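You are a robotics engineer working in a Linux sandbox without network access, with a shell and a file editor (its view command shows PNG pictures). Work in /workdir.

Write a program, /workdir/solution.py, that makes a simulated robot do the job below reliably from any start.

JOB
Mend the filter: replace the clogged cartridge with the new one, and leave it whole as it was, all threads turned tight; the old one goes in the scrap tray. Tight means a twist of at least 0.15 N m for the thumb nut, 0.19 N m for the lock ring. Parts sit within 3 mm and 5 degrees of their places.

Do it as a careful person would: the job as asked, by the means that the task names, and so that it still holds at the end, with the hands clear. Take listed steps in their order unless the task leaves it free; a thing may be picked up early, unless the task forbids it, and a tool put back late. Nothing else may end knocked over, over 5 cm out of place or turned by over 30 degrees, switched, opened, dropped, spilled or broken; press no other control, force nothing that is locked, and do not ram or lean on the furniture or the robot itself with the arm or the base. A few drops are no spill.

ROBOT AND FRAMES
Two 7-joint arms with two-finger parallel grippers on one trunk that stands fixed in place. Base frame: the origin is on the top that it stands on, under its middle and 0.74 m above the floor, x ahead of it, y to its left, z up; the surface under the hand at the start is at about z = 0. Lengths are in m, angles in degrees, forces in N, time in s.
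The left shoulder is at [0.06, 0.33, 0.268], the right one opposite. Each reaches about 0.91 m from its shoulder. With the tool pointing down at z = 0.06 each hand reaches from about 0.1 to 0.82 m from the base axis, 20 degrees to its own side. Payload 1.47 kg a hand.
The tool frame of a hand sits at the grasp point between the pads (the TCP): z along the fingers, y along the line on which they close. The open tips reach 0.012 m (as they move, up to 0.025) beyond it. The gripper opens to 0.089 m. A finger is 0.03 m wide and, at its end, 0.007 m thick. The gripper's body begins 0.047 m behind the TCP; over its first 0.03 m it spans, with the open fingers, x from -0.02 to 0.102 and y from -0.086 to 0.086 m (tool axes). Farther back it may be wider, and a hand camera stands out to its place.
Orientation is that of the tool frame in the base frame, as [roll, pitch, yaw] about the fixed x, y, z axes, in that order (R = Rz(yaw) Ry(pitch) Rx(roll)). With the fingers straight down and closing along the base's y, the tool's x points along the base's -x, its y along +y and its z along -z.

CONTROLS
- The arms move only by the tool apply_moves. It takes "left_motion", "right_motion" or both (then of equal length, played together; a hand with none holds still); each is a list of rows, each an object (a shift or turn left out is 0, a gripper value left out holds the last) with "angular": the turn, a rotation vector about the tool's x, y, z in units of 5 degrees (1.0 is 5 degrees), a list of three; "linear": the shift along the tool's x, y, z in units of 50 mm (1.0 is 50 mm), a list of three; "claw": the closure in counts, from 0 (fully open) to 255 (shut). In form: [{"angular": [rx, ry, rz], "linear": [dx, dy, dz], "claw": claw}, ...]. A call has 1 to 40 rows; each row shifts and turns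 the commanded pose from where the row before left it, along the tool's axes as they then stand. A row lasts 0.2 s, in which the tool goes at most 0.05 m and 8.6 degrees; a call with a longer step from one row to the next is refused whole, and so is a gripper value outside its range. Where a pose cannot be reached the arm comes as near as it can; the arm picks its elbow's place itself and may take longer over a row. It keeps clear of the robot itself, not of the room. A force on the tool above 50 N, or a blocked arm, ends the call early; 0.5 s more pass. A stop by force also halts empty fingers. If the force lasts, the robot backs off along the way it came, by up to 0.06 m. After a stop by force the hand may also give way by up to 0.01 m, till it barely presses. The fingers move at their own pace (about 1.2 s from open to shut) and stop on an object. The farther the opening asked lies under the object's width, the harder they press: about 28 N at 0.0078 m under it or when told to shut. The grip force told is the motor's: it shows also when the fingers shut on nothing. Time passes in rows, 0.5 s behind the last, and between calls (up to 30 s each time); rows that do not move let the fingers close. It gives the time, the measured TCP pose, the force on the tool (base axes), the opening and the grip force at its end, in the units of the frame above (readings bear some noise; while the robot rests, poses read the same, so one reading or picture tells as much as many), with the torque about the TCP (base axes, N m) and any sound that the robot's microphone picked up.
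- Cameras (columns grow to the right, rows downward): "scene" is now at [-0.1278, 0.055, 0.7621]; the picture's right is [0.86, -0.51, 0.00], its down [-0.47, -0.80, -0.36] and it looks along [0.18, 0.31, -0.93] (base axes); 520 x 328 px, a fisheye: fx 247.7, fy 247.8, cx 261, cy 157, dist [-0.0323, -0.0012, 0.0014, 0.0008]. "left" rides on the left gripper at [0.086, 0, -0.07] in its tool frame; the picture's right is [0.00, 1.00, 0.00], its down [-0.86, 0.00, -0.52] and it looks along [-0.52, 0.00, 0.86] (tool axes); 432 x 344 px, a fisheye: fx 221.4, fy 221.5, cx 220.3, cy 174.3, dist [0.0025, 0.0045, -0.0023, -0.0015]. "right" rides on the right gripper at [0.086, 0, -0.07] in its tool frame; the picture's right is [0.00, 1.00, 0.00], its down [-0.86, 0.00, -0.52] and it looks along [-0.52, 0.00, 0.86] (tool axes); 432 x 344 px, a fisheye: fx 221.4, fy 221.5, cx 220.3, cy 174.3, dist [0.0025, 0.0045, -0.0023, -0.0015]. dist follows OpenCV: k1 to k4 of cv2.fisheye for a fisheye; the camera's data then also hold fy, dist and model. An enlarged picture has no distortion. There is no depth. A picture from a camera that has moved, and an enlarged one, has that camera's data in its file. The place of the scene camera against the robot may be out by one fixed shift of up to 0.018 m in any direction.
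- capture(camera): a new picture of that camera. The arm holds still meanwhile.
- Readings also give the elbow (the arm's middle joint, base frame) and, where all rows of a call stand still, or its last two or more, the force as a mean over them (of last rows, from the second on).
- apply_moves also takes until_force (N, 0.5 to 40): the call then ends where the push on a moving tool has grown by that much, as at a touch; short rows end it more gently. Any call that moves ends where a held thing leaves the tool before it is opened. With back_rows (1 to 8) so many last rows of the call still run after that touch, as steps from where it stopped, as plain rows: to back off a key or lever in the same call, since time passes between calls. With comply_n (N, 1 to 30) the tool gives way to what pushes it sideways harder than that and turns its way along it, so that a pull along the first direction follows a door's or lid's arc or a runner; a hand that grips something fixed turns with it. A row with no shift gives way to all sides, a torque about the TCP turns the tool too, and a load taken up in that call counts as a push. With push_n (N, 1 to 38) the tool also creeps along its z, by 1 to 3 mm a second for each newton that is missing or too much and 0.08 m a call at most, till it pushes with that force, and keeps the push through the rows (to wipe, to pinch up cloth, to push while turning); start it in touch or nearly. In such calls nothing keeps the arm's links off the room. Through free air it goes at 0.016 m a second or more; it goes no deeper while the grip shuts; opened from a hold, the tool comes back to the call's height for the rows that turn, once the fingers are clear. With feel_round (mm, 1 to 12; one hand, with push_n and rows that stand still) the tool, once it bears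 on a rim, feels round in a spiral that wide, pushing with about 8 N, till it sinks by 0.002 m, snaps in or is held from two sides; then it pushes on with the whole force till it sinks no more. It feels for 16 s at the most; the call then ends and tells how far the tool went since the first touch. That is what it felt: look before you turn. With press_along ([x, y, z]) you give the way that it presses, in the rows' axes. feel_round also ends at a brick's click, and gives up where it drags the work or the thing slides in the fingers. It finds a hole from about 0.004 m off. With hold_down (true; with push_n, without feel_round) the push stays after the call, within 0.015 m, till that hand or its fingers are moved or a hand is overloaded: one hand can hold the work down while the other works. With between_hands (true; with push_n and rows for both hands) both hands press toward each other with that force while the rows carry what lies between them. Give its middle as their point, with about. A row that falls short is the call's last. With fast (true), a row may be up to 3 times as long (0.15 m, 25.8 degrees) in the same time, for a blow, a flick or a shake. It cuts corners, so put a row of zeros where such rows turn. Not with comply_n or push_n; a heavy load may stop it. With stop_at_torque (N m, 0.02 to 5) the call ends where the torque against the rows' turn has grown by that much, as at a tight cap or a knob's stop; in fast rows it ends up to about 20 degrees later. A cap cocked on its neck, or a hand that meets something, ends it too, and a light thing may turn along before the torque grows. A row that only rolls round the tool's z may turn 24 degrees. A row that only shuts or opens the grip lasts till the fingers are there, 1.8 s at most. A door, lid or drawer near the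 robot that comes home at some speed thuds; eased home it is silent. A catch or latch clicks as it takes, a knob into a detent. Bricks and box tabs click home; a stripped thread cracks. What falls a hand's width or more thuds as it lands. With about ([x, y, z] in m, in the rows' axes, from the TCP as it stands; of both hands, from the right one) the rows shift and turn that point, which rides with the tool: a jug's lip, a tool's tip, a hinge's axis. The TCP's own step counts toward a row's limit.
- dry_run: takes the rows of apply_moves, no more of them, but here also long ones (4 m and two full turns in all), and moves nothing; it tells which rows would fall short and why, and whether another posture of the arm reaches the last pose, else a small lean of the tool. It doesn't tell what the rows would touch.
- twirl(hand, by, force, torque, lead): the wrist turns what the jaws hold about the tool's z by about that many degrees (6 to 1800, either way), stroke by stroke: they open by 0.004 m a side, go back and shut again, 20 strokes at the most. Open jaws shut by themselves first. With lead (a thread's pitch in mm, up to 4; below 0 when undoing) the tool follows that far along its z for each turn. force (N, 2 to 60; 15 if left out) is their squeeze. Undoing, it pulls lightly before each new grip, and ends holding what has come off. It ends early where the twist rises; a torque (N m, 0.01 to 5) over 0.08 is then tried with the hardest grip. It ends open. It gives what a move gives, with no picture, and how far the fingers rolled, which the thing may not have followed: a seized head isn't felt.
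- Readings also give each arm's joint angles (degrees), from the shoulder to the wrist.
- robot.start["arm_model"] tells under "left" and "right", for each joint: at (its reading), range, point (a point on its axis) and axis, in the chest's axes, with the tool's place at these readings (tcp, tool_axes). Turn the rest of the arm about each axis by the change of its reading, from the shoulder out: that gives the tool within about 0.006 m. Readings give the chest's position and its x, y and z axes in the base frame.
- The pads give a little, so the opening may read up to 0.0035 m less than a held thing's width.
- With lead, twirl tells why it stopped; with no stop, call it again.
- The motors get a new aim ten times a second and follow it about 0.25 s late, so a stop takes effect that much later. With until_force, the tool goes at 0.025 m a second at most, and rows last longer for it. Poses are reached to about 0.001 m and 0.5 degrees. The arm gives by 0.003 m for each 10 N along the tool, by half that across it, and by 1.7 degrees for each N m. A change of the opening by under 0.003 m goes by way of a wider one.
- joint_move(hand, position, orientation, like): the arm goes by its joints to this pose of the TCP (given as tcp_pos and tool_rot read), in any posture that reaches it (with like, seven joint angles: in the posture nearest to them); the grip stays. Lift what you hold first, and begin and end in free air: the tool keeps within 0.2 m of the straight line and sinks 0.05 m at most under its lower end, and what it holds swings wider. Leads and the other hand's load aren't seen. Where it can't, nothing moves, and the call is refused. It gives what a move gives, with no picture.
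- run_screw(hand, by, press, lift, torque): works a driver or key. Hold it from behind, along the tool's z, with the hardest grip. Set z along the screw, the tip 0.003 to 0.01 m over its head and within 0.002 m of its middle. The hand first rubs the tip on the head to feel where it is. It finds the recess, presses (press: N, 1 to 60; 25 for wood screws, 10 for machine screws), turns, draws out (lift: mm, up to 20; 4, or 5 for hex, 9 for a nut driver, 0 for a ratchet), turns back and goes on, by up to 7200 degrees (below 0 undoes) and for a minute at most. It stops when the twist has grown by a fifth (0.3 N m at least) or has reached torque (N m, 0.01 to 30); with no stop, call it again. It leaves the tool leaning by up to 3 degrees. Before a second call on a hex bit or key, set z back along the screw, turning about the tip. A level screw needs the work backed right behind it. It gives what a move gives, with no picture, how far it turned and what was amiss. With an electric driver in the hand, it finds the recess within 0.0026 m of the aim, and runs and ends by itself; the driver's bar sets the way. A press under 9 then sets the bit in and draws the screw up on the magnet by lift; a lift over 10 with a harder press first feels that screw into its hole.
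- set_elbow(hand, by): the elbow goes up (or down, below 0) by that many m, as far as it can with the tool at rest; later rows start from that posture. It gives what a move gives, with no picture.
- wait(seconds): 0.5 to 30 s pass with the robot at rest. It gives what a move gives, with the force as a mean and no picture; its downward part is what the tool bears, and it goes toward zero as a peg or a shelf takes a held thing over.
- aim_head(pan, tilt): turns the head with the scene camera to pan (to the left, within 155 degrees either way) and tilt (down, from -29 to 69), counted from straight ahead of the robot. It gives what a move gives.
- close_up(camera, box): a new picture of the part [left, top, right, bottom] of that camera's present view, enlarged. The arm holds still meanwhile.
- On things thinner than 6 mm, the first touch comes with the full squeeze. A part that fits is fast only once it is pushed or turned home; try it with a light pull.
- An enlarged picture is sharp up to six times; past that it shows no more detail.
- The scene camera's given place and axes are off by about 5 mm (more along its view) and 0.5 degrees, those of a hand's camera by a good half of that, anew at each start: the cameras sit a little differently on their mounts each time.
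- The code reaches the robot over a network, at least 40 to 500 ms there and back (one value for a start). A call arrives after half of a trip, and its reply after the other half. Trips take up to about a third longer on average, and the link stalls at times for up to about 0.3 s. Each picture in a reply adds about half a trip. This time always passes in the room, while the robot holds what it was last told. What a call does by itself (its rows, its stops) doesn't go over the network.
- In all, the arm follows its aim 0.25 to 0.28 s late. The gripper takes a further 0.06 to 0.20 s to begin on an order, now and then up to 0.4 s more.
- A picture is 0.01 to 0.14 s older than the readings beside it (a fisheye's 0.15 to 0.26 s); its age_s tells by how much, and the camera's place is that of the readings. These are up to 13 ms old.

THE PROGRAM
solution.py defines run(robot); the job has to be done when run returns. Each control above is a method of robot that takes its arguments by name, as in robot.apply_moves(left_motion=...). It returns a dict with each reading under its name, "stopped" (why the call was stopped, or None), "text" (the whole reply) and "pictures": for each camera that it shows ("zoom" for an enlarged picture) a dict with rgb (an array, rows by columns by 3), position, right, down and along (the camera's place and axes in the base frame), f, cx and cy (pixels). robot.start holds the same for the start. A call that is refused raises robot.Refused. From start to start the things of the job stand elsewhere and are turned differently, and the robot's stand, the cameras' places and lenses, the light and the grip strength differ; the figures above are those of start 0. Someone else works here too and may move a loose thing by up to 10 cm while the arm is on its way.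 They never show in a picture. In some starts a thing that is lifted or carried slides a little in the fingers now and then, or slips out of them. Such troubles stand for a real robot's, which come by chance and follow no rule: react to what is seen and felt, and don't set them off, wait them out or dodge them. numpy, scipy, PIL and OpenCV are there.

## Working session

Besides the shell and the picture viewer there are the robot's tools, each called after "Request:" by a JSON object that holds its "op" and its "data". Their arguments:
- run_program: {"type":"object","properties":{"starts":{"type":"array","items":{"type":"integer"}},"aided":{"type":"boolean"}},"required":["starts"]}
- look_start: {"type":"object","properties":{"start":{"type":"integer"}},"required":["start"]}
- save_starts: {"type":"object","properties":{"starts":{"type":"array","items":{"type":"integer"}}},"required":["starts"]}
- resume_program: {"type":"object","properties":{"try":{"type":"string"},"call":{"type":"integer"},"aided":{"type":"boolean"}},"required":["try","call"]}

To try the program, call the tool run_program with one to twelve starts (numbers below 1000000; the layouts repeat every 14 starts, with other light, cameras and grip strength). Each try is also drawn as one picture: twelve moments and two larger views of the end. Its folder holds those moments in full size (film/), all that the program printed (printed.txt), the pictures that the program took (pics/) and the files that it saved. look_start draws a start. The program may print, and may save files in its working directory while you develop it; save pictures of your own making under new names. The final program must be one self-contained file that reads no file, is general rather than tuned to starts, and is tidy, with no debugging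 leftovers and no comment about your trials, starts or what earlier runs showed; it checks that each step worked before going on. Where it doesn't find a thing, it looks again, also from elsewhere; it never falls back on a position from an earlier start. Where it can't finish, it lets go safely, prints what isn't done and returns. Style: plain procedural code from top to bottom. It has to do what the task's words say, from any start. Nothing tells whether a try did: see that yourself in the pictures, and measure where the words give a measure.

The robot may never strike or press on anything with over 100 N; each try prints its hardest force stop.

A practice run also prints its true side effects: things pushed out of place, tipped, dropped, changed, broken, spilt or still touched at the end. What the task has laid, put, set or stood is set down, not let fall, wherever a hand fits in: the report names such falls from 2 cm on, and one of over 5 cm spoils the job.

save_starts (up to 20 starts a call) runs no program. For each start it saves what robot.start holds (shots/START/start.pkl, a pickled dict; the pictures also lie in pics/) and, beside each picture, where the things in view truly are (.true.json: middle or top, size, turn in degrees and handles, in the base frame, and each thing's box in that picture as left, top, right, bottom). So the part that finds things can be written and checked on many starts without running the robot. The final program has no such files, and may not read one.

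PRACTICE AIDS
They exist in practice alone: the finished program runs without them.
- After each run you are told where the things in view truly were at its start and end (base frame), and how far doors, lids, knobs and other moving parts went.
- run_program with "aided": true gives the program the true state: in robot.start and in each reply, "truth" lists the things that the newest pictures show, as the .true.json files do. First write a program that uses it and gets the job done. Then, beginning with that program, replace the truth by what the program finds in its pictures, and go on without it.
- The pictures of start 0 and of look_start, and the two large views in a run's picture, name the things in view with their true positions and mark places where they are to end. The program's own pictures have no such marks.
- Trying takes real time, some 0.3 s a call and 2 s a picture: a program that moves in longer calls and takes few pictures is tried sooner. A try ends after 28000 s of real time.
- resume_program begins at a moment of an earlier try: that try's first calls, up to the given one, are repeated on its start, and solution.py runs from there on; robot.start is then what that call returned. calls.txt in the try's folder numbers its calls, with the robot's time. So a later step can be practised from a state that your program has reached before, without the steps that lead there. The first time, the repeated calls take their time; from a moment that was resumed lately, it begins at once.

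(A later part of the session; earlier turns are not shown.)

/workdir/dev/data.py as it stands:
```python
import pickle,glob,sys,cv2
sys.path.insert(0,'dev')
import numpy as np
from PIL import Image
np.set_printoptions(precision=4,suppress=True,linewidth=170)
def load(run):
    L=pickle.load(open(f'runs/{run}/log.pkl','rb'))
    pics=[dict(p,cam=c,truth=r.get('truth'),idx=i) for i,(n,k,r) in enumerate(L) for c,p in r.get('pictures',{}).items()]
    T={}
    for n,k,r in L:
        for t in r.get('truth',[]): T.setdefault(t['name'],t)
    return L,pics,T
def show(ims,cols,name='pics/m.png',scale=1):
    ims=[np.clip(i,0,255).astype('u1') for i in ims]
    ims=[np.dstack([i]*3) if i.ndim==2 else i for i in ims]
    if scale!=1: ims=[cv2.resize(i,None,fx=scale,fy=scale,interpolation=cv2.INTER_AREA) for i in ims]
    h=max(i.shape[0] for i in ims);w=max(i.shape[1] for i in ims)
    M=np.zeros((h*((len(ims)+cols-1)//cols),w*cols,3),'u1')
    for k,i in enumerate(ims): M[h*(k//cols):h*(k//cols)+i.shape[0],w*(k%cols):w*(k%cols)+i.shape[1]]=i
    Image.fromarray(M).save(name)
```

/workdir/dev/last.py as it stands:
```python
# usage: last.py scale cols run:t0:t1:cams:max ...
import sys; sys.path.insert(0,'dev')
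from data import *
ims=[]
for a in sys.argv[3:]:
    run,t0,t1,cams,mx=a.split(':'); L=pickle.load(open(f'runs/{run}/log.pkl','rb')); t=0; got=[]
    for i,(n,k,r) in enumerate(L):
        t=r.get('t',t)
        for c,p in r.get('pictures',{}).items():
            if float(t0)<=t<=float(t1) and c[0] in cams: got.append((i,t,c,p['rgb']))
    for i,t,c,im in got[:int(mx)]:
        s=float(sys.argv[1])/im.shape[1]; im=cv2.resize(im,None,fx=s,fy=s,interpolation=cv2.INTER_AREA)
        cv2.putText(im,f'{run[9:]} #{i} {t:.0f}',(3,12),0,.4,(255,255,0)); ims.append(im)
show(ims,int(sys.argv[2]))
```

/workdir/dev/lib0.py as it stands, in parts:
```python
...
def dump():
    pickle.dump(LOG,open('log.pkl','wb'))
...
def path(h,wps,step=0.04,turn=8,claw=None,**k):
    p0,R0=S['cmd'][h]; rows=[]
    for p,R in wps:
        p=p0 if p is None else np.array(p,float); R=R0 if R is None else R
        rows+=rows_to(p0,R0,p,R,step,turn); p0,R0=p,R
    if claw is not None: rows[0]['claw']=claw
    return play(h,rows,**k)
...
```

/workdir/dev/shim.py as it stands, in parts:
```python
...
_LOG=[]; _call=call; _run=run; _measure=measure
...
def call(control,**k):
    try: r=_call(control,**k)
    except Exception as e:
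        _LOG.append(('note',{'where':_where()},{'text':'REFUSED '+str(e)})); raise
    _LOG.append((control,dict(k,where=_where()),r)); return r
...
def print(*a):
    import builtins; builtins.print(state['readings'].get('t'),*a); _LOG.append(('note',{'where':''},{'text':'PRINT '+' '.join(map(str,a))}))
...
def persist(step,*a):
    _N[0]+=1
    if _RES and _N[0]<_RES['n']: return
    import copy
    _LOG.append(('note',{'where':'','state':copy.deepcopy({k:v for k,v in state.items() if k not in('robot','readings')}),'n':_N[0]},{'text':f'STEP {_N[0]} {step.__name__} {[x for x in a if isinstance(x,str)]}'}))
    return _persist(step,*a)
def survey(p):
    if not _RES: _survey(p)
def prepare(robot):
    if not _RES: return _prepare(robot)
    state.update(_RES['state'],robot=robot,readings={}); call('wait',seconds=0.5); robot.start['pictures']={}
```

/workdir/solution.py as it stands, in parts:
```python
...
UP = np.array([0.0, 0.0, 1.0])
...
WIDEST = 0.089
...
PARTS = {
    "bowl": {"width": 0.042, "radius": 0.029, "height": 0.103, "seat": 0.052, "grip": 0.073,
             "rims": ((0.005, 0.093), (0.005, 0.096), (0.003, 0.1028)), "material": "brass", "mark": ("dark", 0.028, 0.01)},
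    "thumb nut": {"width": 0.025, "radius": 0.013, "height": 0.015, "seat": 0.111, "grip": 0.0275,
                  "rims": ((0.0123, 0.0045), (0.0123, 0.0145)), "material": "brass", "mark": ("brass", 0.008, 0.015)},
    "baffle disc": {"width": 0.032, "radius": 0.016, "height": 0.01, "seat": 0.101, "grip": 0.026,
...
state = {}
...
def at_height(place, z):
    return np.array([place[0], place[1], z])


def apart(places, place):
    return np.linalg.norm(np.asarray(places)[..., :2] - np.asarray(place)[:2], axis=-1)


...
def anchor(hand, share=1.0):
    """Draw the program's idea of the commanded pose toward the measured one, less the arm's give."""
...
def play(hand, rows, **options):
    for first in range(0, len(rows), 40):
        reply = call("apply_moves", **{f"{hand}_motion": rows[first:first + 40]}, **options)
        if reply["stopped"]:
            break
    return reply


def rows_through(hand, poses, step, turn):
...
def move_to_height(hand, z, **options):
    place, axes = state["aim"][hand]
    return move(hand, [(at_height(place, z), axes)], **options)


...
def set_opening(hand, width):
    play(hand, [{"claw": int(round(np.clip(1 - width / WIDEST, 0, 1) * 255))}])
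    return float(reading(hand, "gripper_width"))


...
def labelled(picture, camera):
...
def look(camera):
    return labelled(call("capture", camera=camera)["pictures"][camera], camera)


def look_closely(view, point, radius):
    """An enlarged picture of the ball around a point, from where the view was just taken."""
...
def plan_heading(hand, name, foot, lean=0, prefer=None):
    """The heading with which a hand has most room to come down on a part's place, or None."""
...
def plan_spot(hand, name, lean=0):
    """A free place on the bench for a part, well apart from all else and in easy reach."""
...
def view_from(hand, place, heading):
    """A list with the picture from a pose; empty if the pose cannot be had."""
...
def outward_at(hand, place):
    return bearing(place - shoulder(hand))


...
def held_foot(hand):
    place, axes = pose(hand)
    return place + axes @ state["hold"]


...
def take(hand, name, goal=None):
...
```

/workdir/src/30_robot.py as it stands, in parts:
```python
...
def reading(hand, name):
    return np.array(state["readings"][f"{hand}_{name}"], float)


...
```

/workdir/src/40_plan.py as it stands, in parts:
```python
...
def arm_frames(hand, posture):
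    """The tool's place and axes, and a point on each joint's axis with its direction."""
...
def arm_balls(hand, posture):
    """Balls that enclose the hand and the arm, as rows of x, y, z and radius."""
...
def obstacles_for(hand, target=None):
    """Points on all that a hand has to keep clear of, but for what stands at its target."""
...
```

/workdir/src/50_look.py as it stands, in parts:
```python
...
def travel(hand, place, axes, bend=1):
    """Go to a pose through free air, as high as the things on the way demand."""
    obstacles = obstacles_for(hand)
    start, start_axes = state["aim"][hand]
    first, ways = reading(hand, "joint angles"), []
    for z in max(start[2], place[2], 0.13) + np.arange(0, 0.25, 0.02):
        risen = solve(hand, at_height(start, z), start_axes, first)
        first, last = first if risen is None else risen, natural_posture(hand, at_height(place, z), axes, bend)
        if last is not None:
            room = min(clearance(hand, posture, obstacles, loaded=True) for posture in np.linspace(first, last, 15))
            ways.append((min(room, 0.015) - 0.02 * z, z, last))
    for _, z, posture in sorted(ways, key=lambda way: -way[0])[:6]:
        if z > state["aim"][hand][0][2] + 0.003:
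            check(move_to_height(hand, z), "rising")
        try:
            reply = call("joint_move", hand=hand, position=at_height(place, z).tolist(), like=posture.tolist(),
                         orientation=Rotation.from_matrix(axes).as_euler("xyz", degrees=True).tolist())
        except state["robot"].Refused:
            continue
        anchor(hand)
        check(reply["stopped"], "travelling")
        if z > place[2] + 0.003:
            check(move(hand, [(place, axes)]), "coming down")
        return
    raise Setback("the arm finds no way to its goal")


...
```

View /workdir/pics/m.png

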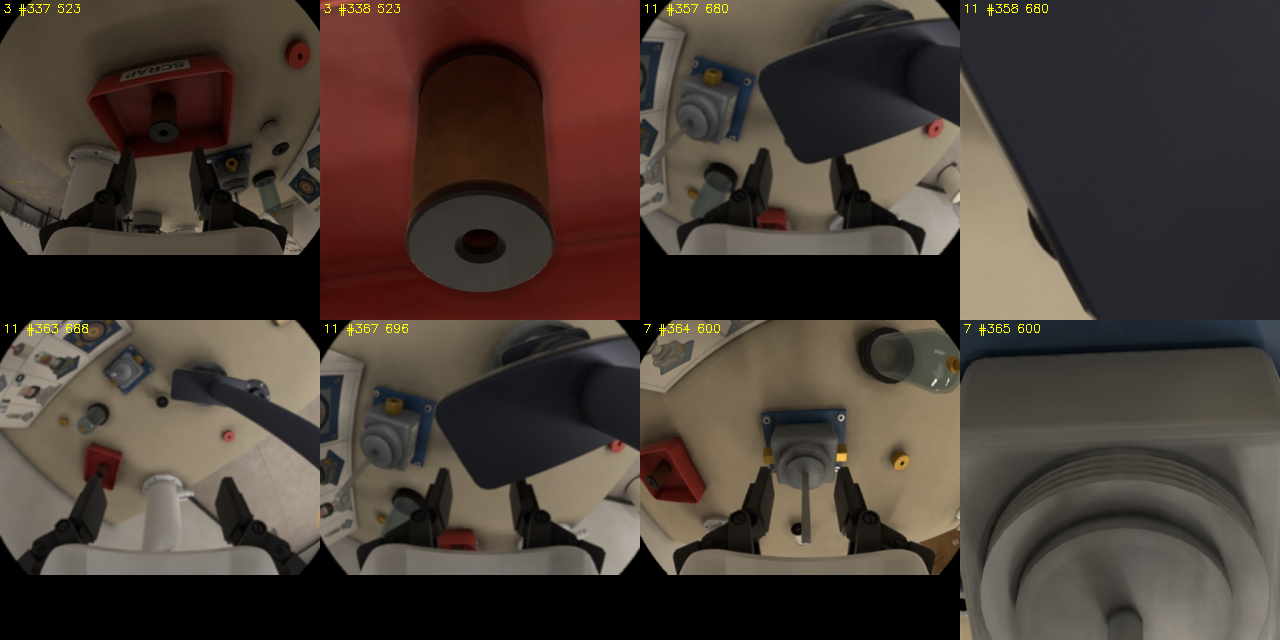

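```bash
cd /workdir && cat > dev/e12.py <<'E'

TN={'bowl':'filter bowl','thumb nut':'thumb nut','baffle disc':'baffle disc','old cartridge':'clogged cartridge','new cartridge':'cartridge'}
def _tr(n):
    for _,k,r in _LOG[::-1][:12]:
        for t in r.get('truth',[]):
            if t['name']==n and 'centre' in t: return t
def _tag(kind,name): _LOG.append(('note',{'where':'','kind':kind,'name':name},{'text':f'TAG {kind} {name}'}))
def drop(hand,name):
    rng=np.random.default_rng()
    v=look(hand); look_closely(v,held_foot(hand)+PARTS[name]['height']/2*UP,max(.035,.6*PARTS[name]['height'])); _tag('hand',name)
    try: spot=plan_spot(hand,name,0)
    except Setback: spot=np.array([.3,.05,0])
    p,ax=state['aim'][hand]; f=held_foot(hand)
    if f[2]<.14: move_to_height(hand,p[2]+.15-f[2]); p,ax=state['aim'][hand]; f=held_foot(hand)
    d=(spot-f)*[1,1,0]
    claw=int((1-(PARTS[name]['width']+.004)/WIDEST)*255)
    if rng.random()<.6:
        u=rng.uniform(.5,.9); rows=rows_through(hand,[(p+u*d,ax)],.02,8); 
        rows[max(0,len(rows)-1)]['claw']=claw; rows+=[dict(rows[-1])]*2
    else:
        rows=rows_through(hand,[(p+d,ax),(p+d-rng.uniform(0,.08)*UP,ax)],.02,8)+[{'claw':claw},{}]
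    play(hand,rows); state['held']=None; state['places'][name]=spot; call('wait',seconds=3); set_opening(hand,WIDEST); anchor(hand)
    move_to_height(hand,.3)
    t=None
    for aside in (0,120,-120):
        for v in view_from(hand,at_height(spot,.3),outward_at(hand,spot)+aside):
            _tag('wide',name)
            tt=[x for x in state['readings']['truth'] if x['name']==TN[name]]
            if tt:
                t=tt[0]; look_closely(v,np.array(t['centre']),max(.04,.7*PARTS[name]['height'])); _tag('far',name)
    print('DROP',name,t and (t['centre'],t['tilt']),round(float(apart(t['centre'],spot)),2) if t else '', (_tr('lock ring') or {}).get('centre') if name=='bowl' else '')
    if t:
        c=np.array(t['centre']); state['places'][name]=at_height(c,0)
        h=plan_heading(hand,name,at_height(c,0))
        if h is not None:
            for v in view_from(hand,at_height(c,t['foot_top_z'][1]+.07),h):
                look_closely(v,c,max(.04,.7*PARTS[name]['height'])); _tag('near',name)
def set_aside(hand,name):
    take(hand,name); drop(hand,name)
def _run(robot):
    prepare(robot)
    try:
        survey([labelled(picture, camera) for camera, picture in robot.start["pictures"].items()])
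        for s in [(find_axis,),(take_off_bowl,),(refine_axis,),(undo_nut,),(set_aside,'baffle disc'),(set_aside,'old cartridge'),(set_aside,'new cartridge')]: persist(*s)
    except (Setback,RuntimeError) as e: print('END',e)
E
cat src/*.py dev/shim.py dev/e12.py > solution.py; python -m py_compile solution.py; rm -rf runs/00* runs/01[0-4]_*
```

```text
(no output)
```

Request:
{"op": "run_program", "data": {"starts": [14,15,16,17,19,20,22,23,24,27], "aided": true}}

```text
start 14: the program ran to its end; ended at 728 s after 391 calls; force stops 1, the hardest at 87 N; side effects: filter clogged was dropped, not set down; picture: runs/022_start14/film.png
truly, at the start (base frame, m): cartridge middle [0.255, 0.126, 0.022], turned -27.0 degrees; baffle disc middle [0.277, 0.26, 0.106], turned -90.0 degrees; filter bowl middle [0.277, 0.26, 0.104], turned -90.0 degrees; thumb nut middle [0.277, 0.26, 0.118], turned -90.0 degrees; lock ring middle [0.277, 0.26, 0.053], turned -90.0 degrees; clogged cartridge middle [0.277, 0.26, 0.079], turned -90.0 degrees; scrap tray top [0.248, 0.46, 0.004], turned 159.0 degrees; scrap tray middle [0.248, 0.46, 0.018], turned 159.0 degrees; filter leaflet middle [0.472, 0.14, 0.133], turned -77.0 degrees
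truly, at the end (base frame, m): cartridge middle [0.255, 0.126, 0.022], turned -27.0 degrees; baffle disc middle [0.293, 0.082, 0.005], turned -85.0 degrees; filter bowl middle [0.149, 0.094, 0.052], turned -49.0 degrees; thumb nut middle [0.406, 0.437, 0.008], turned 79.0 degrees; lock ring middle [0.15, 0.093, 0.009], turned -39.0 degrees; clogged cartridge middle [0.23, 0.113, 0.022], turned -89.0 degrees; scrap tray top [0.248, 0.46, 0.004], turned 159.0 degrees; filter leaflet middle [0.428, 0.059, 0.133], turned -88.0 degrees; round locating stop middle [0.259, -0.16, 0.014], turned -90.0 degrees; spacer sleeve middle [0.329, -0.265, 0.016], turned -90.0 degrees; pine rail blank middle [0.184, -0.203, 0.01], turned -90.0 degrees; spacer sleeve middle [0.329, -0.205, 0.016], turned -90.0 degrees; rest pad middle [0.261, -0.277, 0.006], turned -90.0 degrees; scrap tray middle [0.248, 0.46, 0.018], turned 159.0 degrees; rest pad middle [0.261, -0.219, 0.006], turned -90.0 degrees; jig leaflet middle [0.556, -0.495, 0.133], turned -90.0 degrees
401.0 DROP bowl ([0.149, 0.094, 0.052], 0) 0.0 [0.15, 0.093, 0.009]
605.8 DROP thumb nut ([0.406, 0.437, 0.008], 0) 0.0 
662.6 DROP baffle disc ([0.293, 0.082, 0.005], 0) 0.06 
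714.7 DROP old cartridge ([0.23, 0.113, 0.022], 0) 0.11 
726.7 Trying again: the hand has no room for the new cartridge.
726.7 Trying again: the hand has no room for the new cartridge.
726.7 Trying again: the hand has no room for the new cartridge.
726.7 Trying again: the hand has no room for the new cartridge.
726.7 END the hand has no room for the new cartridge

start 15: the program ran to its end; ended at 653 s after 402 calls; force stops 0; side effects: filter clogged was dropped, not set down; picture: runs/022_start15/film.png
truly, at the start (base frame, m): cartridge middle [0.205, 0.36, 0.022], turned 71.0 degrees; baffle disc middle [0.277, 0.26, 0.106], turned -90.0 degrees; filter bowl middle [0.277, 0.26, 0.104], turned -90.0 degrees; thumb nut middle [0.277, 0.26, 0.118], turned -90.0 degrees; lock ring middle [0.277, 0.26, 0.053], turned -90.0 degrees; clogged cartridge middle [0.277, 0.26, 0.079], turned -90.0 degrees; scrap tray top [0.148, 0.493, 0.004], turned -103.0 degrees; filter leaflet middle [0.458, 0.377, 0.133], turned -79.0 degrees; scrap tray middle [0.148, 0.493, 0.018], turned -103.0 degrees
truly, at the end (base frame, m): cartridge middle [0.331, 0.27, 0.013], turned 7.0 degrees; baffle disc middle [0.226, 0.083, 0.005], turned -88.0 degrees; filter bowl middle [0.298, 0.174, 0.052], turned -62.0 degrees; thumb nut middle [0.16, 0.144, 0.008], turned 47.0 degrees; lock ring middle [0.298, 0.174, 0.009], turned -34.0 degrees; clogged cartridge middle [0.29, 0.121, 0.022], turned -124.0 degrees; scrap tray top [0.148, 0.493, 0.004], turned -103.0 degrees; spacer sleeve middle [0.329, -0.265, 0.016], turned -90.0 degrees; rest pad middle [0.261, -0.277, 0.006], turned -90.0 degrees; spacer sleeve middle [0.329, -0.205, 0.016], turned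 -90.0 degrees; rest pad middle [0.261, -0.219, 0.006], turned -90.0 degrees; filter leaflet middle [0.458, 0.377, 0.133], turned -79.0 degrees; round locating stop middle [0.259, -0.16, 0.014], turned -90.0 degrees; pine rail blank middle [0.184, -0.203, 0.01], turned -90.0 degrees; jig leaflet middle [0.555, -0.495, 0.133], turned -90.0 degrees
346.1 DROP bowl ([0.298, 0.174, 0.052], 0) 0.04 [0.298, 0.174, 0.009]
526.9 DROP thumb nut ([0.16, 0.144, 0.008], 180) 0.05 
565.5 DROP baffle disc ([0.226, 0.083, 0.005], 0) 0.02 
609.4 DROP old cartridge ([0.29, 0.121, 0.022], 180) 0.09 
652.4 DROP new cartridge ([0.331, 0.27, 0.013], 90) 0.19

start 16: the program ran to its end; ended at 625 s after 388 calls; force stops 0; side effects: filter clogged was dropped, not set down; picture: runs/022_start16/film.png
truly, at the start (base frame, m): cartridge middle [0.144, 0.222, 0.022], turned -176.0 degrees; baffle disc middle [0.277, 0.16, 0.106], turned -90.0 degrees; filter bowl middle [0.277, 0.16, 0.104], turned -90.0 degrees; thumb nut middle [0.277, 0.16, 0.118], turned -90.0 degrees; lock ring middle [0.277, 0.16, 0.053], turned -90.0 degrees; clogged cartridge middle [0.277, 0.16, 0.079], turned -90.0 degrees; scrap tray top [0.273, 0.338, 0.004], turned 97.0 degrees; scrap tray middle [0.273, 0.338, 0.018], turned 97.0 degrees; filter leaflet middle [0.538, 0.16, 0.133], turned -84.0 degrees
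truly, at the end (base frame, m): cartridge middle [0.413, 0.061, 0.022], turned 57.0 degrees; baffle disc middle [0.196, 0.089, 0.005], turned -89.0 degrees; filter bowl middle [0.401, 0.095, 0.025], turned -92.0 degrees; thumb nut middle [0.304, 0.064, 0.013], turned 47.0 degrees; lock ring middle [0.381, 0.095, 0.028], turned -87.0 degrees; clogged cartridge middle [0.222, 0.024, 0.013], turned -139.0 degrees; scrap tray top [0.273, 0.338, 0.004], turned 97.0 degrees; filter leaflet middle [0.539, 0.16, 0.133], turned -84.0 degrees; spacer sleeve middle [0.329, -0.305, 0.016], turned -90.0 degrees; round locating stop middle [0.259, -0.26, 0.014], turned -90.0 degrees; spacer sleeve middle [0.329, -0.365, 0.016], turned -90.0 degrees; rest pad middle [0.261, -0.319, 0.006], turned -90.0 degrees; rest pad middle [0.261, -0.377, 0.006], turned -90.0 degrees; pine rail blank middle [0.184, -0.303, 0.01], turned -90.0 degrees
323.1 DROP bowl ([0.401, 0.095, 0.025], 98) 0.03 [0.381, 0.095, 0.028]
500.9 DROP thumb nut ([0.304, 0.064, 0.013], 90) 0.03 
539.4 DROP baffle disc ([0.196, 0.089, 0.005], 0) 0.03 
582.3 DROP old cartridge ([0.222, 0.024, 0.013], 90) 0.04 
624.9 DROP new cartridge ([0.413, 0.061, 0.022], 180) 0.08

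start 17: the program ran to its end; ended at 701 s after 378 calls; force stops 0; side effects: filter clogged was dropped, not set down; picture: runs/022_start17/film.png
truly, at the start (base frame, m): cartridge middle [0.344, 0.337, 0.022], turned 122.0 degrees; baffle disc middle [0.277, 0.26, 0.106], turned -90.0 degrees; filter bowl middle [0.277, 0.26, 0.104], turned -90.0 degrees; thumb nut middle [0.277, 0.26, 0.118], turned -90.0 degrees; lock ring middle [0.277, 0.26, 0.053], turned -90.0 degrees; clogged cartridge middle [0.277, 0.26, 0.079], turned -90.0 degrees; scrap tray top [0.215, 0.421, 0.004], turned 172.0 degrees; scrap tray middle [0.215, 0.421, 0.018], turned 172.0 degrees; filter leaflet middle [0.538, 0.296, 0.133], turned -95.0 degrees
truly, at the end (base frame, m): cartridge middle [0.169, 0.155, 0.013], turned 47.0 degrees; baffle disc middle [0.29, 0.1, 0.005], turned -98.0 degrees; filter bowl middle [0.312, 0.168, 0.052], turned -67.0 degrees; thumb nut middle [0.217, 0.15, 0.008], turned 81.0 degrees; lock ring middle [0.312, 0.167, 0.009], turned -52.0 degrees; clogged cartridge middle [0.351, 0.409, 0.013], turned -26.0 degrees; scrap tray top [0.215, 0.421, 0.004], turned 172.0 degrees; spacer sleeve middle [0.329, -0.265, 0.016], turned -90.0 degrees; rest pad middle [0.261, -0.277, 0.006], turned -90.0 degrees; spacer sleeve middle [0.329, -0.205, 0.016], turned -90.0 degrees; rest pad middle [0.261, -0.219, 0.006], turned -90.0 degrees; round locating stop middle [0.259, -0.16, 0.014], turned -90.0 degrees; pine rail blank middle [0.184, -0.203, 0.01], turned -90.0 degrees; jig leaflet middle [0.555, -0.495, 0.133], turned -90.0 degrees
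350.7 DROP bowl ([0.312, 0.168, 0.052], 0) 0.03 [0.312, 0.167, 0.009]
550.5 DROP thumb nut ([0.217, 0.15, 0.008], 0) 0.02 
597.3 DROP baffle disc ([0.29, 0.1, 0.005], 0) 0.04 
650.8 DROP old cartridge ([0.351, 0.409, 0.013], 90) 0.04 
699.7 DROP new cartridge ([0.169, 0.155, 0.013], 90) 0.12

start 19: the program ran to its end; ended at 601 s after 382 calls; force stops 0; side effects: filter clogged was dropped, not set down; picture: runs/022_start19/film.png
truly, at the start (base frame, m): cartridge middle [0.101, 0.19, 0.022], turned -37.0 degrees; baffle disc middle [0.277, 0.16, 0.106], turned -90.0 degrees; filter bowl middle [0.277, 0.16, 0.104], turned -90.0 degrees; thumb nut middle [0.277, 0.16, 0.118], turned -90.0 degrees; lock ring middle [0.277, 0.16, 0.053], turned -90.0 degrees; clogged cartridge middle [0.277, 0.16, 0.079], turned -90.0 degrees; scrap tray top [0.292, 0.319, 0.004], turned 158.0 degrees; scrap tray middle [0.292, 0.319, 0.018], turned 158.0 degrees; filter leaflet middle [0.541, 0.184, 0.133], turned -76.0 degrees
truly, at the end (base frame, m): cartridge middle [0.078, 0.013, 0.022], turned -141.0 degrees; baffle disc middle [0.329, 0.014, 0.005], turned -84.0 degrees; filter bowl middle [0.427, 0.076, 0.027], turned -104.0 degrees; thumb nut middle [0.205, 0.05, 0.008], turned 73.0 degrees; lock ring middle [0.415, 0.076, 0.028], turned -91.0 degrees; clogged cartridge middle [0.244, 0.089, 0.013], turned 168.0 degrees; scrap tray top [0.292, 0.319, 0.004], turned 158.0 degrees; spacer sleeve middle [0.329, -0.305, 0.016], turned -90.0 degrees; round locating stop middle [0.259, -0.26, 0.014], turned -90.0 degrees; spacer sleeve middle [0.329, -0.365, 0.016], turned -90.0 degrees; rest pad middle [0.261, -0.319, 0.006], turned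 -90.0 degrees; rest pad middle [0.261, -0.377, 0.006], turned -90.0 degrees; pine rail blank middle [0.184, -0.303, 0.01], turned -90.0 degrees; filter leaflet middle [0.541, 0.184, 0.133], turned -76.0 degrees
303.4 DROP bowl ([0.427, 0.076, 0.027], 97) 0.05 [0.415, 0.076, 0.028]
479.1 DROP thumb nut ([0.205, 0.05, 0.008], 0) 0.0 
518.8 DROP baffle disc ([0.329, 0.014, 0.005], 0) 0.02 
560.1 DROP old cartridge ([0.244, 0.089, 0.013], 90) 0.14 
600.3 DROP new cartridge ([0.078, 0.013, 0.022], 180) 0.18

start 20: the program ran to its end; ended at 580 s after 359 calls; force stops 0; side effects: filter clogged was dropped, not set down; picture: runs/022_start20/film.png
truly, at the start (base frame, m): cartridge middle [0.134, 0.082, 0.022], turned -13.0 degrees; baffle disc middle [0.238, 0.059, 0.106], turned -135.0 degrees; filter bowl middle [0.238, 0.059, 0.104], turned -135.0 degrees; thumb nut middle [0.238, 0.059, 0.118], turned -135.0 degrees; lock ring middle [0.238, 0.059, 0.053], turned -135.0 degrees; clogged cartridge middle [0.238, 0.059, 0.079], turned -135.0 degrees; scrap tray top [0.214, 0.282, 0.004], turned 171.0 degrees; filter leaflet middle [0.489, -0.013, 0.133], turned -148.0 degrees; scrap tray middle [0.214, 0.282, 0.018], turned 171.0 degrees
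truly, at the end (base frame, m): cartridge middle [0.394, 0.136, 0.013], turned -177.0 degrees; baffle disc middle [0.354, 0.094, 0.005], turned 107.0 degrees; filter bowl middle [0.311, 0.21, 0.023], turned 167.0 degrees; thumb nut middle [0.198, -0.089, 0.008], turned 8.0 degrees; lock ring middle [0.316, 0.16, 0.029], turned 83.0 degrees; clogged cartridge middle [0.351, 0.139, 0.022], turned -136.0 degrees; scrap tray top [0.214, 0.282, 0.004], turned 171.0 degrees; filter leaflet middle [0.489, -0.013, 0.133], turned -148.0 degrees; scrap tray middle [0.214, 0.282, 0.018], turned 171.0 degrees
275.0 DROP bowl ([0.311, 0.21, 0.023], 95) 0.08 [0.316, 0.16, 0.029]
448.1 DROP thumb nut ([0.198, -0.089, 0.008], 180) 0.05 
489.9 DROP baffle disc ([0.356, 0.096, 0.005], 180) 0.01 
531.0 DROP old cartridge ([0.352, 0.138, 0.022], 0) 0.08 
573.3 DROP new cartridge ([0.394, 0.136, 0.013], 90) 0.07

start 22: the program ran to its end; ended at 660 s after 345 calls; force stops 0; side effects: filter clogged was dropped, not set down; picture: runs/022_start22/film.png
truly, at the start (base frame, m): cartridge middle [0.264, 0.229, 0.022], turned 44.0 degrees; baffle disc middle [0.277, 0.11, 0.106], turned -90.0 degrees; filter bowl middle [0.277, 0.11, 0.104], turned -90.0 degrees; thumb nut middle [0.277, 0.11, 0.118], turned -90.0 degrees; lock ring middle [0.277, 0.11, 0.053], turned -90.0 degrees; clogged cartridge middle [0.277, 0.11, 0.079], turned -90.0 degrees; scrap tray top [0.264, 0.379, 0.004], turned -86.0 degrees; scrap tray middle [0.264, 0.379, 0.018], turned -86.0 degrees; filter leaflet middle [0.538, 0.196, 0.133], turned -85.0 degrees
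truly, at the end (base frame, m): cartridge middle [0.322, 0.238, 0.013], turned 113.0 degrees; baffle disc middle [0.334, 0.15, 0.005], turned -84.0 degrees; filter bowl middle [0.289, 0.035, 0.052], turned -62.0 degrees; thumb nut middle [0.191, 0.038, 0.008], turned 72.0 degrees; lock ring middle [0.289, 0.035, 0.009], turned -23.0 degrees; clogged cartridge middle [0.391, -0.005, 0.022], turned -81.0 degrees; scrap tray top [0.264, 0.379, 0.004], turned -86.0 degrees; scrap tray middle [0.264, 0.379, 0.018], turned -86.0 degrees; filter leaflet middle [0.538, 0.196, 0.133], turned -85.0 degrees; round locating stop middle [0.259, -0.31, 0.014], turned -90.0 degrees; spacer sleeve middle [0.329, -0.355, 0.016], turned -90.0 degrees; rest pad middle [0.261, -0.369, 0.006], turned -90.0 degrees; spacer sleeve middle [0.329, -0.415, 0.016], turned -90.0 degrees; pine rail blank middle [0.184, -0.353, 0.01], turned -90.0 degrees; rest pad middle [0.261, -0.427, 0.006], turned -90.0 degrees
294.4 DROP bowl ([0.289, 0.035, 0.052], 0) 0.06 [0.289, 0.035, 0.009]
498.7 DROP thumb nut ([0.191, 0.038, 0.008], 0) 0.02 
547.6 DROP baffle disc ([0.334, 0.15, 0.005], 0) 0.07 
604.5 DROP old cartridge ([0.391, -0.005, 0.022], 0) 0.0 
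654.0 DROP new cartridge ([0.322, 0.238, 0.013], 90) 0.05

start 23: the program ran to its end; ended at 731 s after 387 calls; force stops 0; side effects: filter clogged was dropped, not set down; picture: runs/022_start23/film.png
truly, at the start (base frame, m): cartridge middle [0.276, 0.045, 0.022], turned 34.0 degrees; baffle disc middle [0.277, 0.16, 0.106], turned -90.0 degrees; filter bowl middle [0.277, 0.16, 0.104], turned -90.0 degrees; thumb nut middle [0.277, 0.16, 0.118], turned -90.0 degrees; lock ring middle [0.277, 0.16, 0.053], turned -90.0 degrees; clogged cartridge middle [0.277, 0.16, 0.079], turned -90.0 degrees; scrap tray top [0.219, 0.358, 0.004], turned -150.0 degrees; filter leaflet middle [0.531, 0.101, 0.133], turned -79.0 degrees; scrap tray middle [0.219, 0.358, 0.018], turned -150.0 degrees
truly, at the end (base frame, m): cartridge middle [0.236, -0.16, 0.013], turned 5.0 degrees; baffle disc middle [0.386, -0.002, 0.005], turned -83.0 degrees; filter bowl middle [0.167, 0.09, 0.052], turned -58.0 degrees; thumb nut middle [0.333, 0.123, 0.008], turned 67.0 degrees; lock ring middle [0.167, 0.091, 0.009], turned -44.0 degrees; clogged cartridge middle [0.063, 0.026, 0.013], turned -97.0 degrees; scrap tray top [0.219, 0.358, 0.004], turned -150.0 degrees; spacer sleeve middle [0.329, -0.305, 0.016], turned -90.0 degrees; round locating stop middle [0.259, -0.26, 0.014], turned -90.0 degrees; spacer sleeve middle [0.329, -0.365, 0.016], turned -90.0 degrees; rest pad middle [0.261, -0.319, 0.006], turned -90.0 degrees; rest pad middle [0.261, -0.377, 0.006], turned -90.0 degrees; pine rail blank middle [0.184, -0.303, 0.01], turned -90.0 degrees; filter leaflet middle [0.531, 0.101, 0.133], turned -79.0 degrees
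371.3 DROP bowl ([0.167, 0.09, 0.052], 0) 0.01 [0.167, 0.091, 0.009]
581.3 DROP thumb nut ([0.333, 0.123, 0.008], 0) 0.06 
634.9 DROP baffle disc ([0.386, -0.002, 0.005], 0) 0.01 
684.9 DROP old cartridge ([0.063, 0.026, 0.013], 90) 0.13 
729.8 DROP new cartridge ([0.236, -0.16, 0.013], 90) 0.15

start 24: the program ran to its end; ended at 630 s after 350 calls; force stops 0; side effects: filter clogged was dropped, not set down; picture: runs/022_start24/film.png
truly, at the start (base frame, m): cartridge middle [0.161, 0.01, 0.022], turned 179.0 degrees; baffle disc middle [0.238, 0.059, 0.106], turned -135.0 degrees; filter bowl middle [0.238, 0.059, 0.104], turned -135.0 degrees; thumb nut middle [0.238, 0.059, 0.118], turned -135.0 degrees; lock ring middle [0.238, 0.059, 0.053], turned -135.0 degrees; clogged cartridge middle [0.238, 0.059, 0.079], turned -135.0 degrees; scrap tray top [0.2, 0.208, 0.004], turned 100.0 degrees; filter leaflet middle [0.469, -0.079, 0.133], turned -132.0 degrees
truly, at the end (base frame, m): cartridge middle [0.069, 0.016, 0.013], turned -135.0 degrees; baffle disc middle [0.338, 0.032, 0.005], turned -132.0 degrees; filter bowl middle [0.347, 0.131, 0.052], turned -102.0 degrees; thumb nut middle [0.27, -0.049, 0.013], turned 74.0 degrees; lock ring middle [0.347, 0.131, 0.009], turned -79.0 degrees; clogged cartridge middle [0.313, 0.21, 0.013], turned -72.0 degrees; scrap tray top [0.2, 0.208, 0.004], turned 100.0 degrees; filter leaflet middle [0.469, -0.079, 0.133], turned -132.0 degrees; round locating stop middle [-0.071, -0.226, 0.014], turned -135.0 degrees; scrap tray middle [0.2, 0.208, 0.018], turned 100.0 degrees; spacer sleeve middle [-0.054, -0.307, 0.016], turned -135.0 degrees; rest pad middle [-0.112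, -0.269, 0.006], turned -135.0 degrees; pine rail blank middle [-0.155, -0.203, 0.01], turned -135.0 degrees
303.6 DROP bowl ([0.347, 0.131, 0.052], 0) 0.0 [0.347, 0.131, 0.009]
490.8 DROP thumb nut ([0.27, -0.049, 0.013], 90) 0.03 
532.1 DROP baffle disc ([0.338, 0.032, 0.005], 0) 0.02 
578.3 DROP old cartridge ([0.313, 0.21, 0.013], 90) 0.05 
629.0 DROP new cartridge ([0.069, 0.016, 0.013], 90) 0.13

start 27: the program ran to its end; ended at 595 s after 365 calls; force stops 0; side effects: filter clogged was dropped, not set down; picture: runs/022_start27/film.png
truly, at the start (base frame, m): cartridge middle [0.208, 0.223, 0.022], turned 69.0 degrees; baffle disc middle [0.277, 0.16, 0.106], turned -90.0 degrees; filter bowl middle [0.277, 0.16, 0.104], turned -90.0 degrees; thumb nut middle [0.277, 0.16, 0.118], turned -90.0 degrees; lock ring middle [0.277, 0.16, 0.053], turned -90.0 degrees; clogged cartridge middle [0.277, 0.16, 0.079], turned -90.0 degrees; scrap tray top [0.324, 0.302, 0.004], turned 118.0 degrees; filter leaflet middle [0.555, 0.086, 0.133], turned -88.0 degrees; scrap tray middle [0.324, 0.302, 0.018], turned 118.0 degrees
truly, at the end (base frame, m): cartridge middle [0.37, -0.168, 0.013], turned 9.0 degrees; baffle disc middle [0.359, 0.101, 0.005], turned -83.0 degrees; filter bowl middle [0.174, 0.152, 0.024], turned 109.0 degrees; thumb nut middle [0.234, 0.016, 0.008], turned 166.0 degrees; lock ring middle [0.145, 0.126, 0.028], turned -43.0 degrees; clogged cartridge middle [0.4, 0.131, 0.022], turned -30.0 degrees; scrap tray top [0.324, 0.302, 0.004], turned 118.0 degrees; spacer sleeve middle [0.329, -0.305, 0.016], turned -90.0 degrees; round locating stop middle [0.259, -0.26, 0.014], turned -90.0 degrees;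 rest pad middle [0.261, -0.319, 0.006], turned -90.0 degrees; spacer sleeve middle [0.329, -0.365, 0.016], turned -90.0 degrees; pine rail blank middle [0.184, -0.303, 0.01], turned -90.0 degrees; rest pad middle [0.261, -0.377, 0.006], turned -90.0 degrees; filter leaflet middle [0.555, 0.086, 0.133], turned -88.0 degrees
299.9 DROP bowl ([0.177, 0.154, 0.024], 96) 0.07 [0.15, 0.126, 0.029]
467.8 DROP thumb nut ([0.234, 0.016, 0.008], 180) 0.03 
505.2 DROP baffle disc ([0.359, 0.101, 0.005], 0) 0.03 
546.0 DROP old cartridge ([0.4, 0.131, 0.022], 180) 0.15 
590.4 DROP new cartridge ([0.37, -0.168, 0.013], 90) 0.16
```

```bash
cd /workdir && python dev/trace.py 022_start14 0 2000 J "filter leaflet" | grep -B2 -A1 "limit\|\[filter" | cut -c1-230 | tail -14
cat > dev/tags.py <<'E'
import sys; sys.path.insert(0,'dev')
from data import *
TN={'bowl':'filter bowl','thumb nut':'thumb nut','baffle disc':'baffle disc','old cartridge':'clogged cartridge','new cartridge':'cartridge'}
from scipy.spatial.transform import Rotation as R
def build():
    D=[]
    for run in sorted(glob.glob('runs/022_*')):
        L=pickle.load(open(run+'/log.pkl','rb')); st=None
        for n,k,r in L:
            if 'state' in k: st=k['state']
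            if 'left_tool_rot' in r: ax=R.from_euler('xyz',r['left_tool_rot'],degrees=True).as_matrix(); tcp=np.array(r['left_tcp_pos'])
            if r.get('pictures'): pic=list(r['pictures'].values())[0]; tr=r['truth']
            if 'kind' in k:
                p=dict(pic,camera='left',tool=ax,tcp=tcp)
                for x in('position','right','down','along'): p[x]=np.array(p[x],float)
                p['position']=p['position']+ax@st['camera shift']['left']
                t={x['name']:x for x in tr if 'centre' in x}
                D.append(dict(run=run[14:],kind=k['kind'],name=k['name'],pic=p,truth=t.get(TN[k['name']]),all=t,bench=st['bench colour'],filter=st['filter'],tray=st['tray']))
    pickle.dump(D,open('pics/drops.pkl','wb'))
if __name__=='__main__': build()
E
python dev/tags.py; python - <<'E'
import sys; sys.path.insert(0,'/workdir/dev')
from data import *
D=pickle.load(open('pics/drops.pkl','rb')); ims=[]
for d in D:
    t=d['truth']
    if d['kind']=='near' and t and (t['tilt']>20) :
        im=cv2.resize(d['pic']['rgb'],(250,250),interpolation=cv2.INTER_AREA); cv2.putText(im,f"{d['run']} {t['tilt']}",(3,12),0,.4,(255,255,0)); ims.append((d['name'],im))
print(len(ims)); show([i for n,i in sorted(ims,key=lambda x:x[0])],6)
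E
```

```text
0 0  p351.6,402.1,350.0 y180 F0,0,-0 Tz-0.02 w89.0 J-42,-37,19,127,12,88,153 [filter [0.472, 0.14, 0.133] y-77.0 t0]
1 2 urvey/survey/tour/view_from/travel p279.5,300.2,349.5 y140 F-0,0,0 Tz0.00 w89.0 J7,-50,0,136,0,94,148
--
     STEP 2 take_off_bowl []
35 60 g/reach_ring/travel/move_to_height p276.4,259.9,274.5 y94 F-1,0,-1 Tz0.01 w89.0 J18,-52,0,150,0,82,112
36 64 work_ring/reach_ring/travel p442.9,259.7,301.9 y-66 F1,0,0 Tz-0.06 w86.7 J-26,-19,2,142,-113,-49,56 STOP stopped: the force on the tool passed its limit at 87 N (the readings are from after the s [filter [0.428, 0.059, 0.133
37 66 work_ring/reach_ring/travel p270.9,330.2,302.4 y-86 F1,-0,1 Tz-0.04 w86.0 J-44,-5,-2,137,-142,-91,34
17
```

View /workdir/pics/m.png

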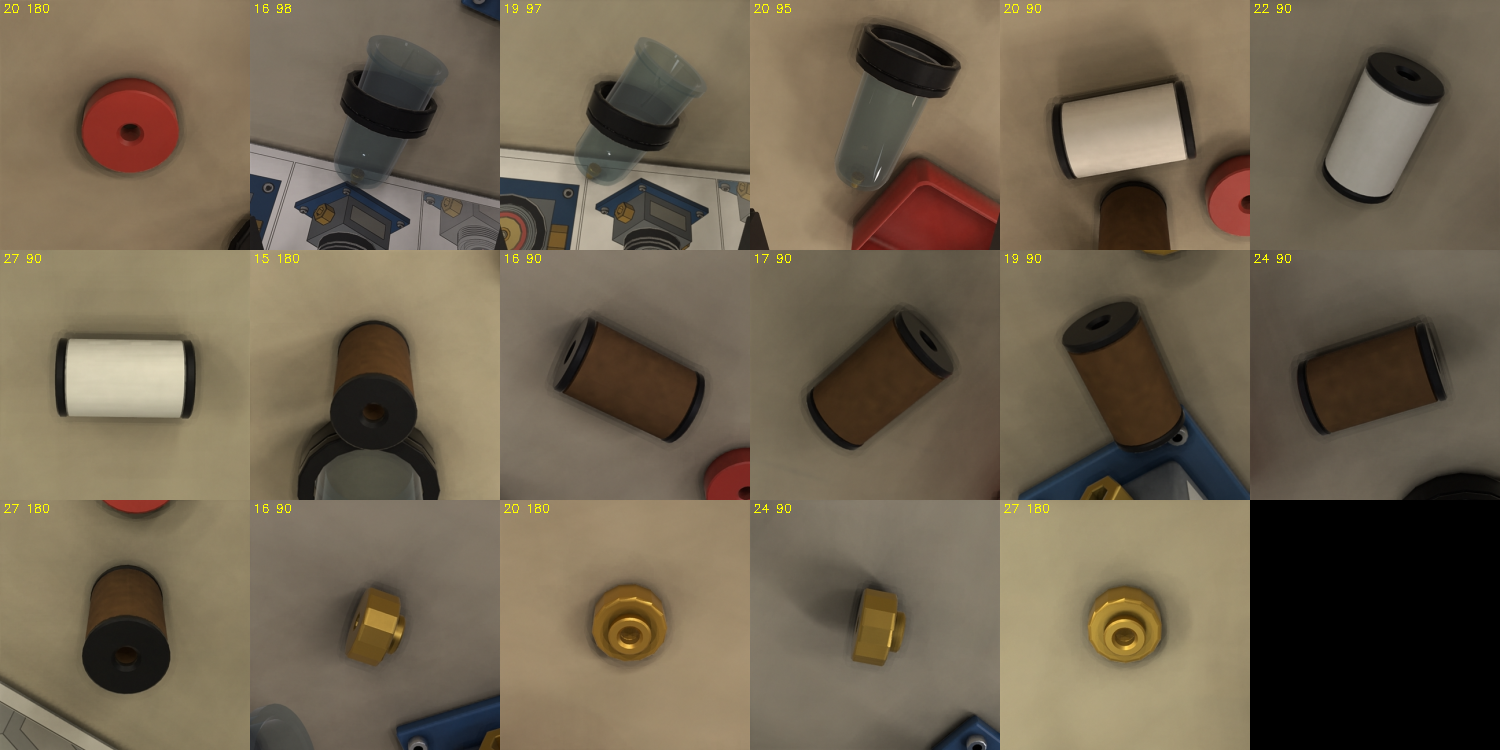

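```bash
cd /workdir && cat > dev/off.py <<'E'
import sys,os,glob; sys.path.insert(0,'/workdir/dev')
from data import *
import types
S=types.ModuleType('S'); exec(compile(''.join(open(f).read() for f in sorted(glob.glob('/workdir/src/*.py'))),'S','exec'),S.__dict__)
def at(run,step=None,t=None):
    L=pickle.load(open(f'/workdir/runs/{run}/log.pkl','rb')); rd={}
    for n,k,r in L:
        if n!='note':
            if t is not None and r.get('t',0)>t: break
            rd.update(r)
        if 'state' in k:
            S.state.clear(); S.state.update(k['state'])
            if k['n']==step: break
    S.state['readings']=rd
    return L
E
python - <<'E'
import sys; sys.path.insert(0,'/workdir/dev')
from off import *
L=at('022_start14',t=61)
ob=S.obstacles_for('left'); q0=S.reading('left','joint angles')
for n,k,r in L:
    if n=='joint_move' and 61<r['t']<66 or n=='note' and 'REFUSED' in r['text']: print(k.get('position'),np.round(k.get('like',0)),r['text'][:420].replace('\n',' ')); 
    if n=='joint_move' and 61<r['t']<65: q1=np.array(k['like'])
    if r.get('t',0)>64: break
for q in np.linspace(q0,q1,9):
    b=S.arm_balls('left',q); d=ob.query(b[:,:3])[0]-b[:,3]; i=d.argmin(); print(q.round(),S.arm_frames('left',q)[0],d[i].round(3),i,b[i])
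P=S.state['room']; m=(P[:,2]>.26)&(P[:,2]<.272)&(P[:,0]>.3)&(P[:,1]>-.2); print(P[m][[0,29,-1]])
E
python dev/last.py 520 3 022_start14:0:30:s:4
```

```text
[0.282795513977248, 0.3300205276157052, 0.2750299655394511] [ -40.    4.    0.  132. -145.  -89.   29.] t: 63.9 left_tcp_pos: [0.4429, 0.2597, 0.3019] left_tool_rot: [-157.0, -48.2, -66.3] left_ft_force: [0.6, 0.3, 0.2] left_wrist_torque: [0.02, 0.03, -0.06] left_gripper_width: 0.0867 left_gripper_force: 0.1 left_joint angles: [-26.0, -18.8, 2.5, 142.1, -112.6, -48.8, 56.5] left_elbow: [0.0197, 0.3094, 0.5621] right_tcp_pos: [0.2801, -0.2999, 0.3509] right_tool_rot: [179.7, 0.1, 109.8] right_ft_force: [-0.7, 0.0, 0.6] 
[0.2706085417619332, 0.3300205276157052, 0.3018806816579909] [ -47.   -5.    1.  137. -142.  -91.   34.] t: 65.9 left_tcp_pos: [0.2709, 0.3302, 0.3024] left_tool_rot: [-179.4, -55.0, -85.5] left_ft_force: [0.6, -0.3, 0.7] left_wrist_torque: [-0.03, 0.01, -0.04] left_gripper_width: 0.086 left_gripper_force: 0.0 left_joint angles: [-44.4, -4.7, -1.7, 136.8, -141.8, -90.7, 33.8] left_elbow: [0.0792, 0.3514, 0.5618] right_tcp_pos: [0.2801, -0.3002, 0.3508] right_tool_rot: [179.7, 0.1, 109.8] right_ft_force: [-0.4, 0.7, 1.0]
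[ 18. -52.   0. 150.   0.  82. 112.] [0.2767 0.2601 0.2746] 0.099 0 [0.2517 0.2583 0.2695 0.016 ]
[ 10. -45.   0. 147. -18.  61. 102.] [0.3914 0.3244 0.3083] 0.056 4 [0.4166 0.3222 0.3117 0.016 ]
[  3. -38.   0. 145. -36.  39.  91.] [0.4786 0.3635 0.3571] 0.059 0 [0.4624 0.3773 0.343  0.016 ]
[ -4. -31.   0. 143. -54.  18.  81.] [0.5381 0.3658 0.3899] 0.109 1 [0.4958 0.3951 0.3906 0.018 ]
[-11. -24.   0. 141. -72.  -3.  71.] [0.5653 0.3413 0.3859] 0.101 10 [0.4596 0.3274 0.3953 0.025 ]
[-19. -17.   0. 139. -90. -25.  60.] [0.5509 0.3109 0.3468] 0.065 5 [0.516  0.2731 0.3483 0.018 ]
[ -26.  -10.    0.  136. -108.  -46.   50.] [0.4902 0.2931 0.2957] 0.003 4 [0.4763 0.2744 0.2854 0.016 ]
[ -33.   -3.    0.  134. -127.  -68.   40.] [0.3923 0.2985 0.2643] 0.034 1 [0.4262 0.3283 0.2891 0.018 ]
[ -40.    4.    0.  132. -145.  -89.   29.] [0.2828 0.33   0.275 ] 0.1 2 [0.3528 0.3732 0.3094 0.022 ]
[[ 0.5618 -0.0671  0.27  ]
 [ 0.4703  0.3633  0.27  ]
 [ 0.4679  0.3627  0.27  ]]
```

```bash
cd /workdir && cp -r src src_v1 && python - <<'E'
import sys; sys.path.insert(0,'/workdir/dev')
from data import *
D=pickle.load(open('pics/drops.pkl','rb')); ims=[]
for kind,runs in(('hand',['15']),('near',['17'])):
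  for d in D:
    if d['kind']==kind and d['run'] in runs:
        print(d['pic']['rgb'].shape,end=' ')
        ims.append(cv2.resize(d['pic']['rgb'],(300,300),interpolation=cv2.INTER_AREA))
show(ims,5)
E
```

```text
(432, 432, 3) (432, 432, 3) (432, 432, 3) (432, 432, 3) (432, 432, 3) (432, 432, 3) (432, 432, 3) (432, 432, 3) (432, 432, 3) 
```

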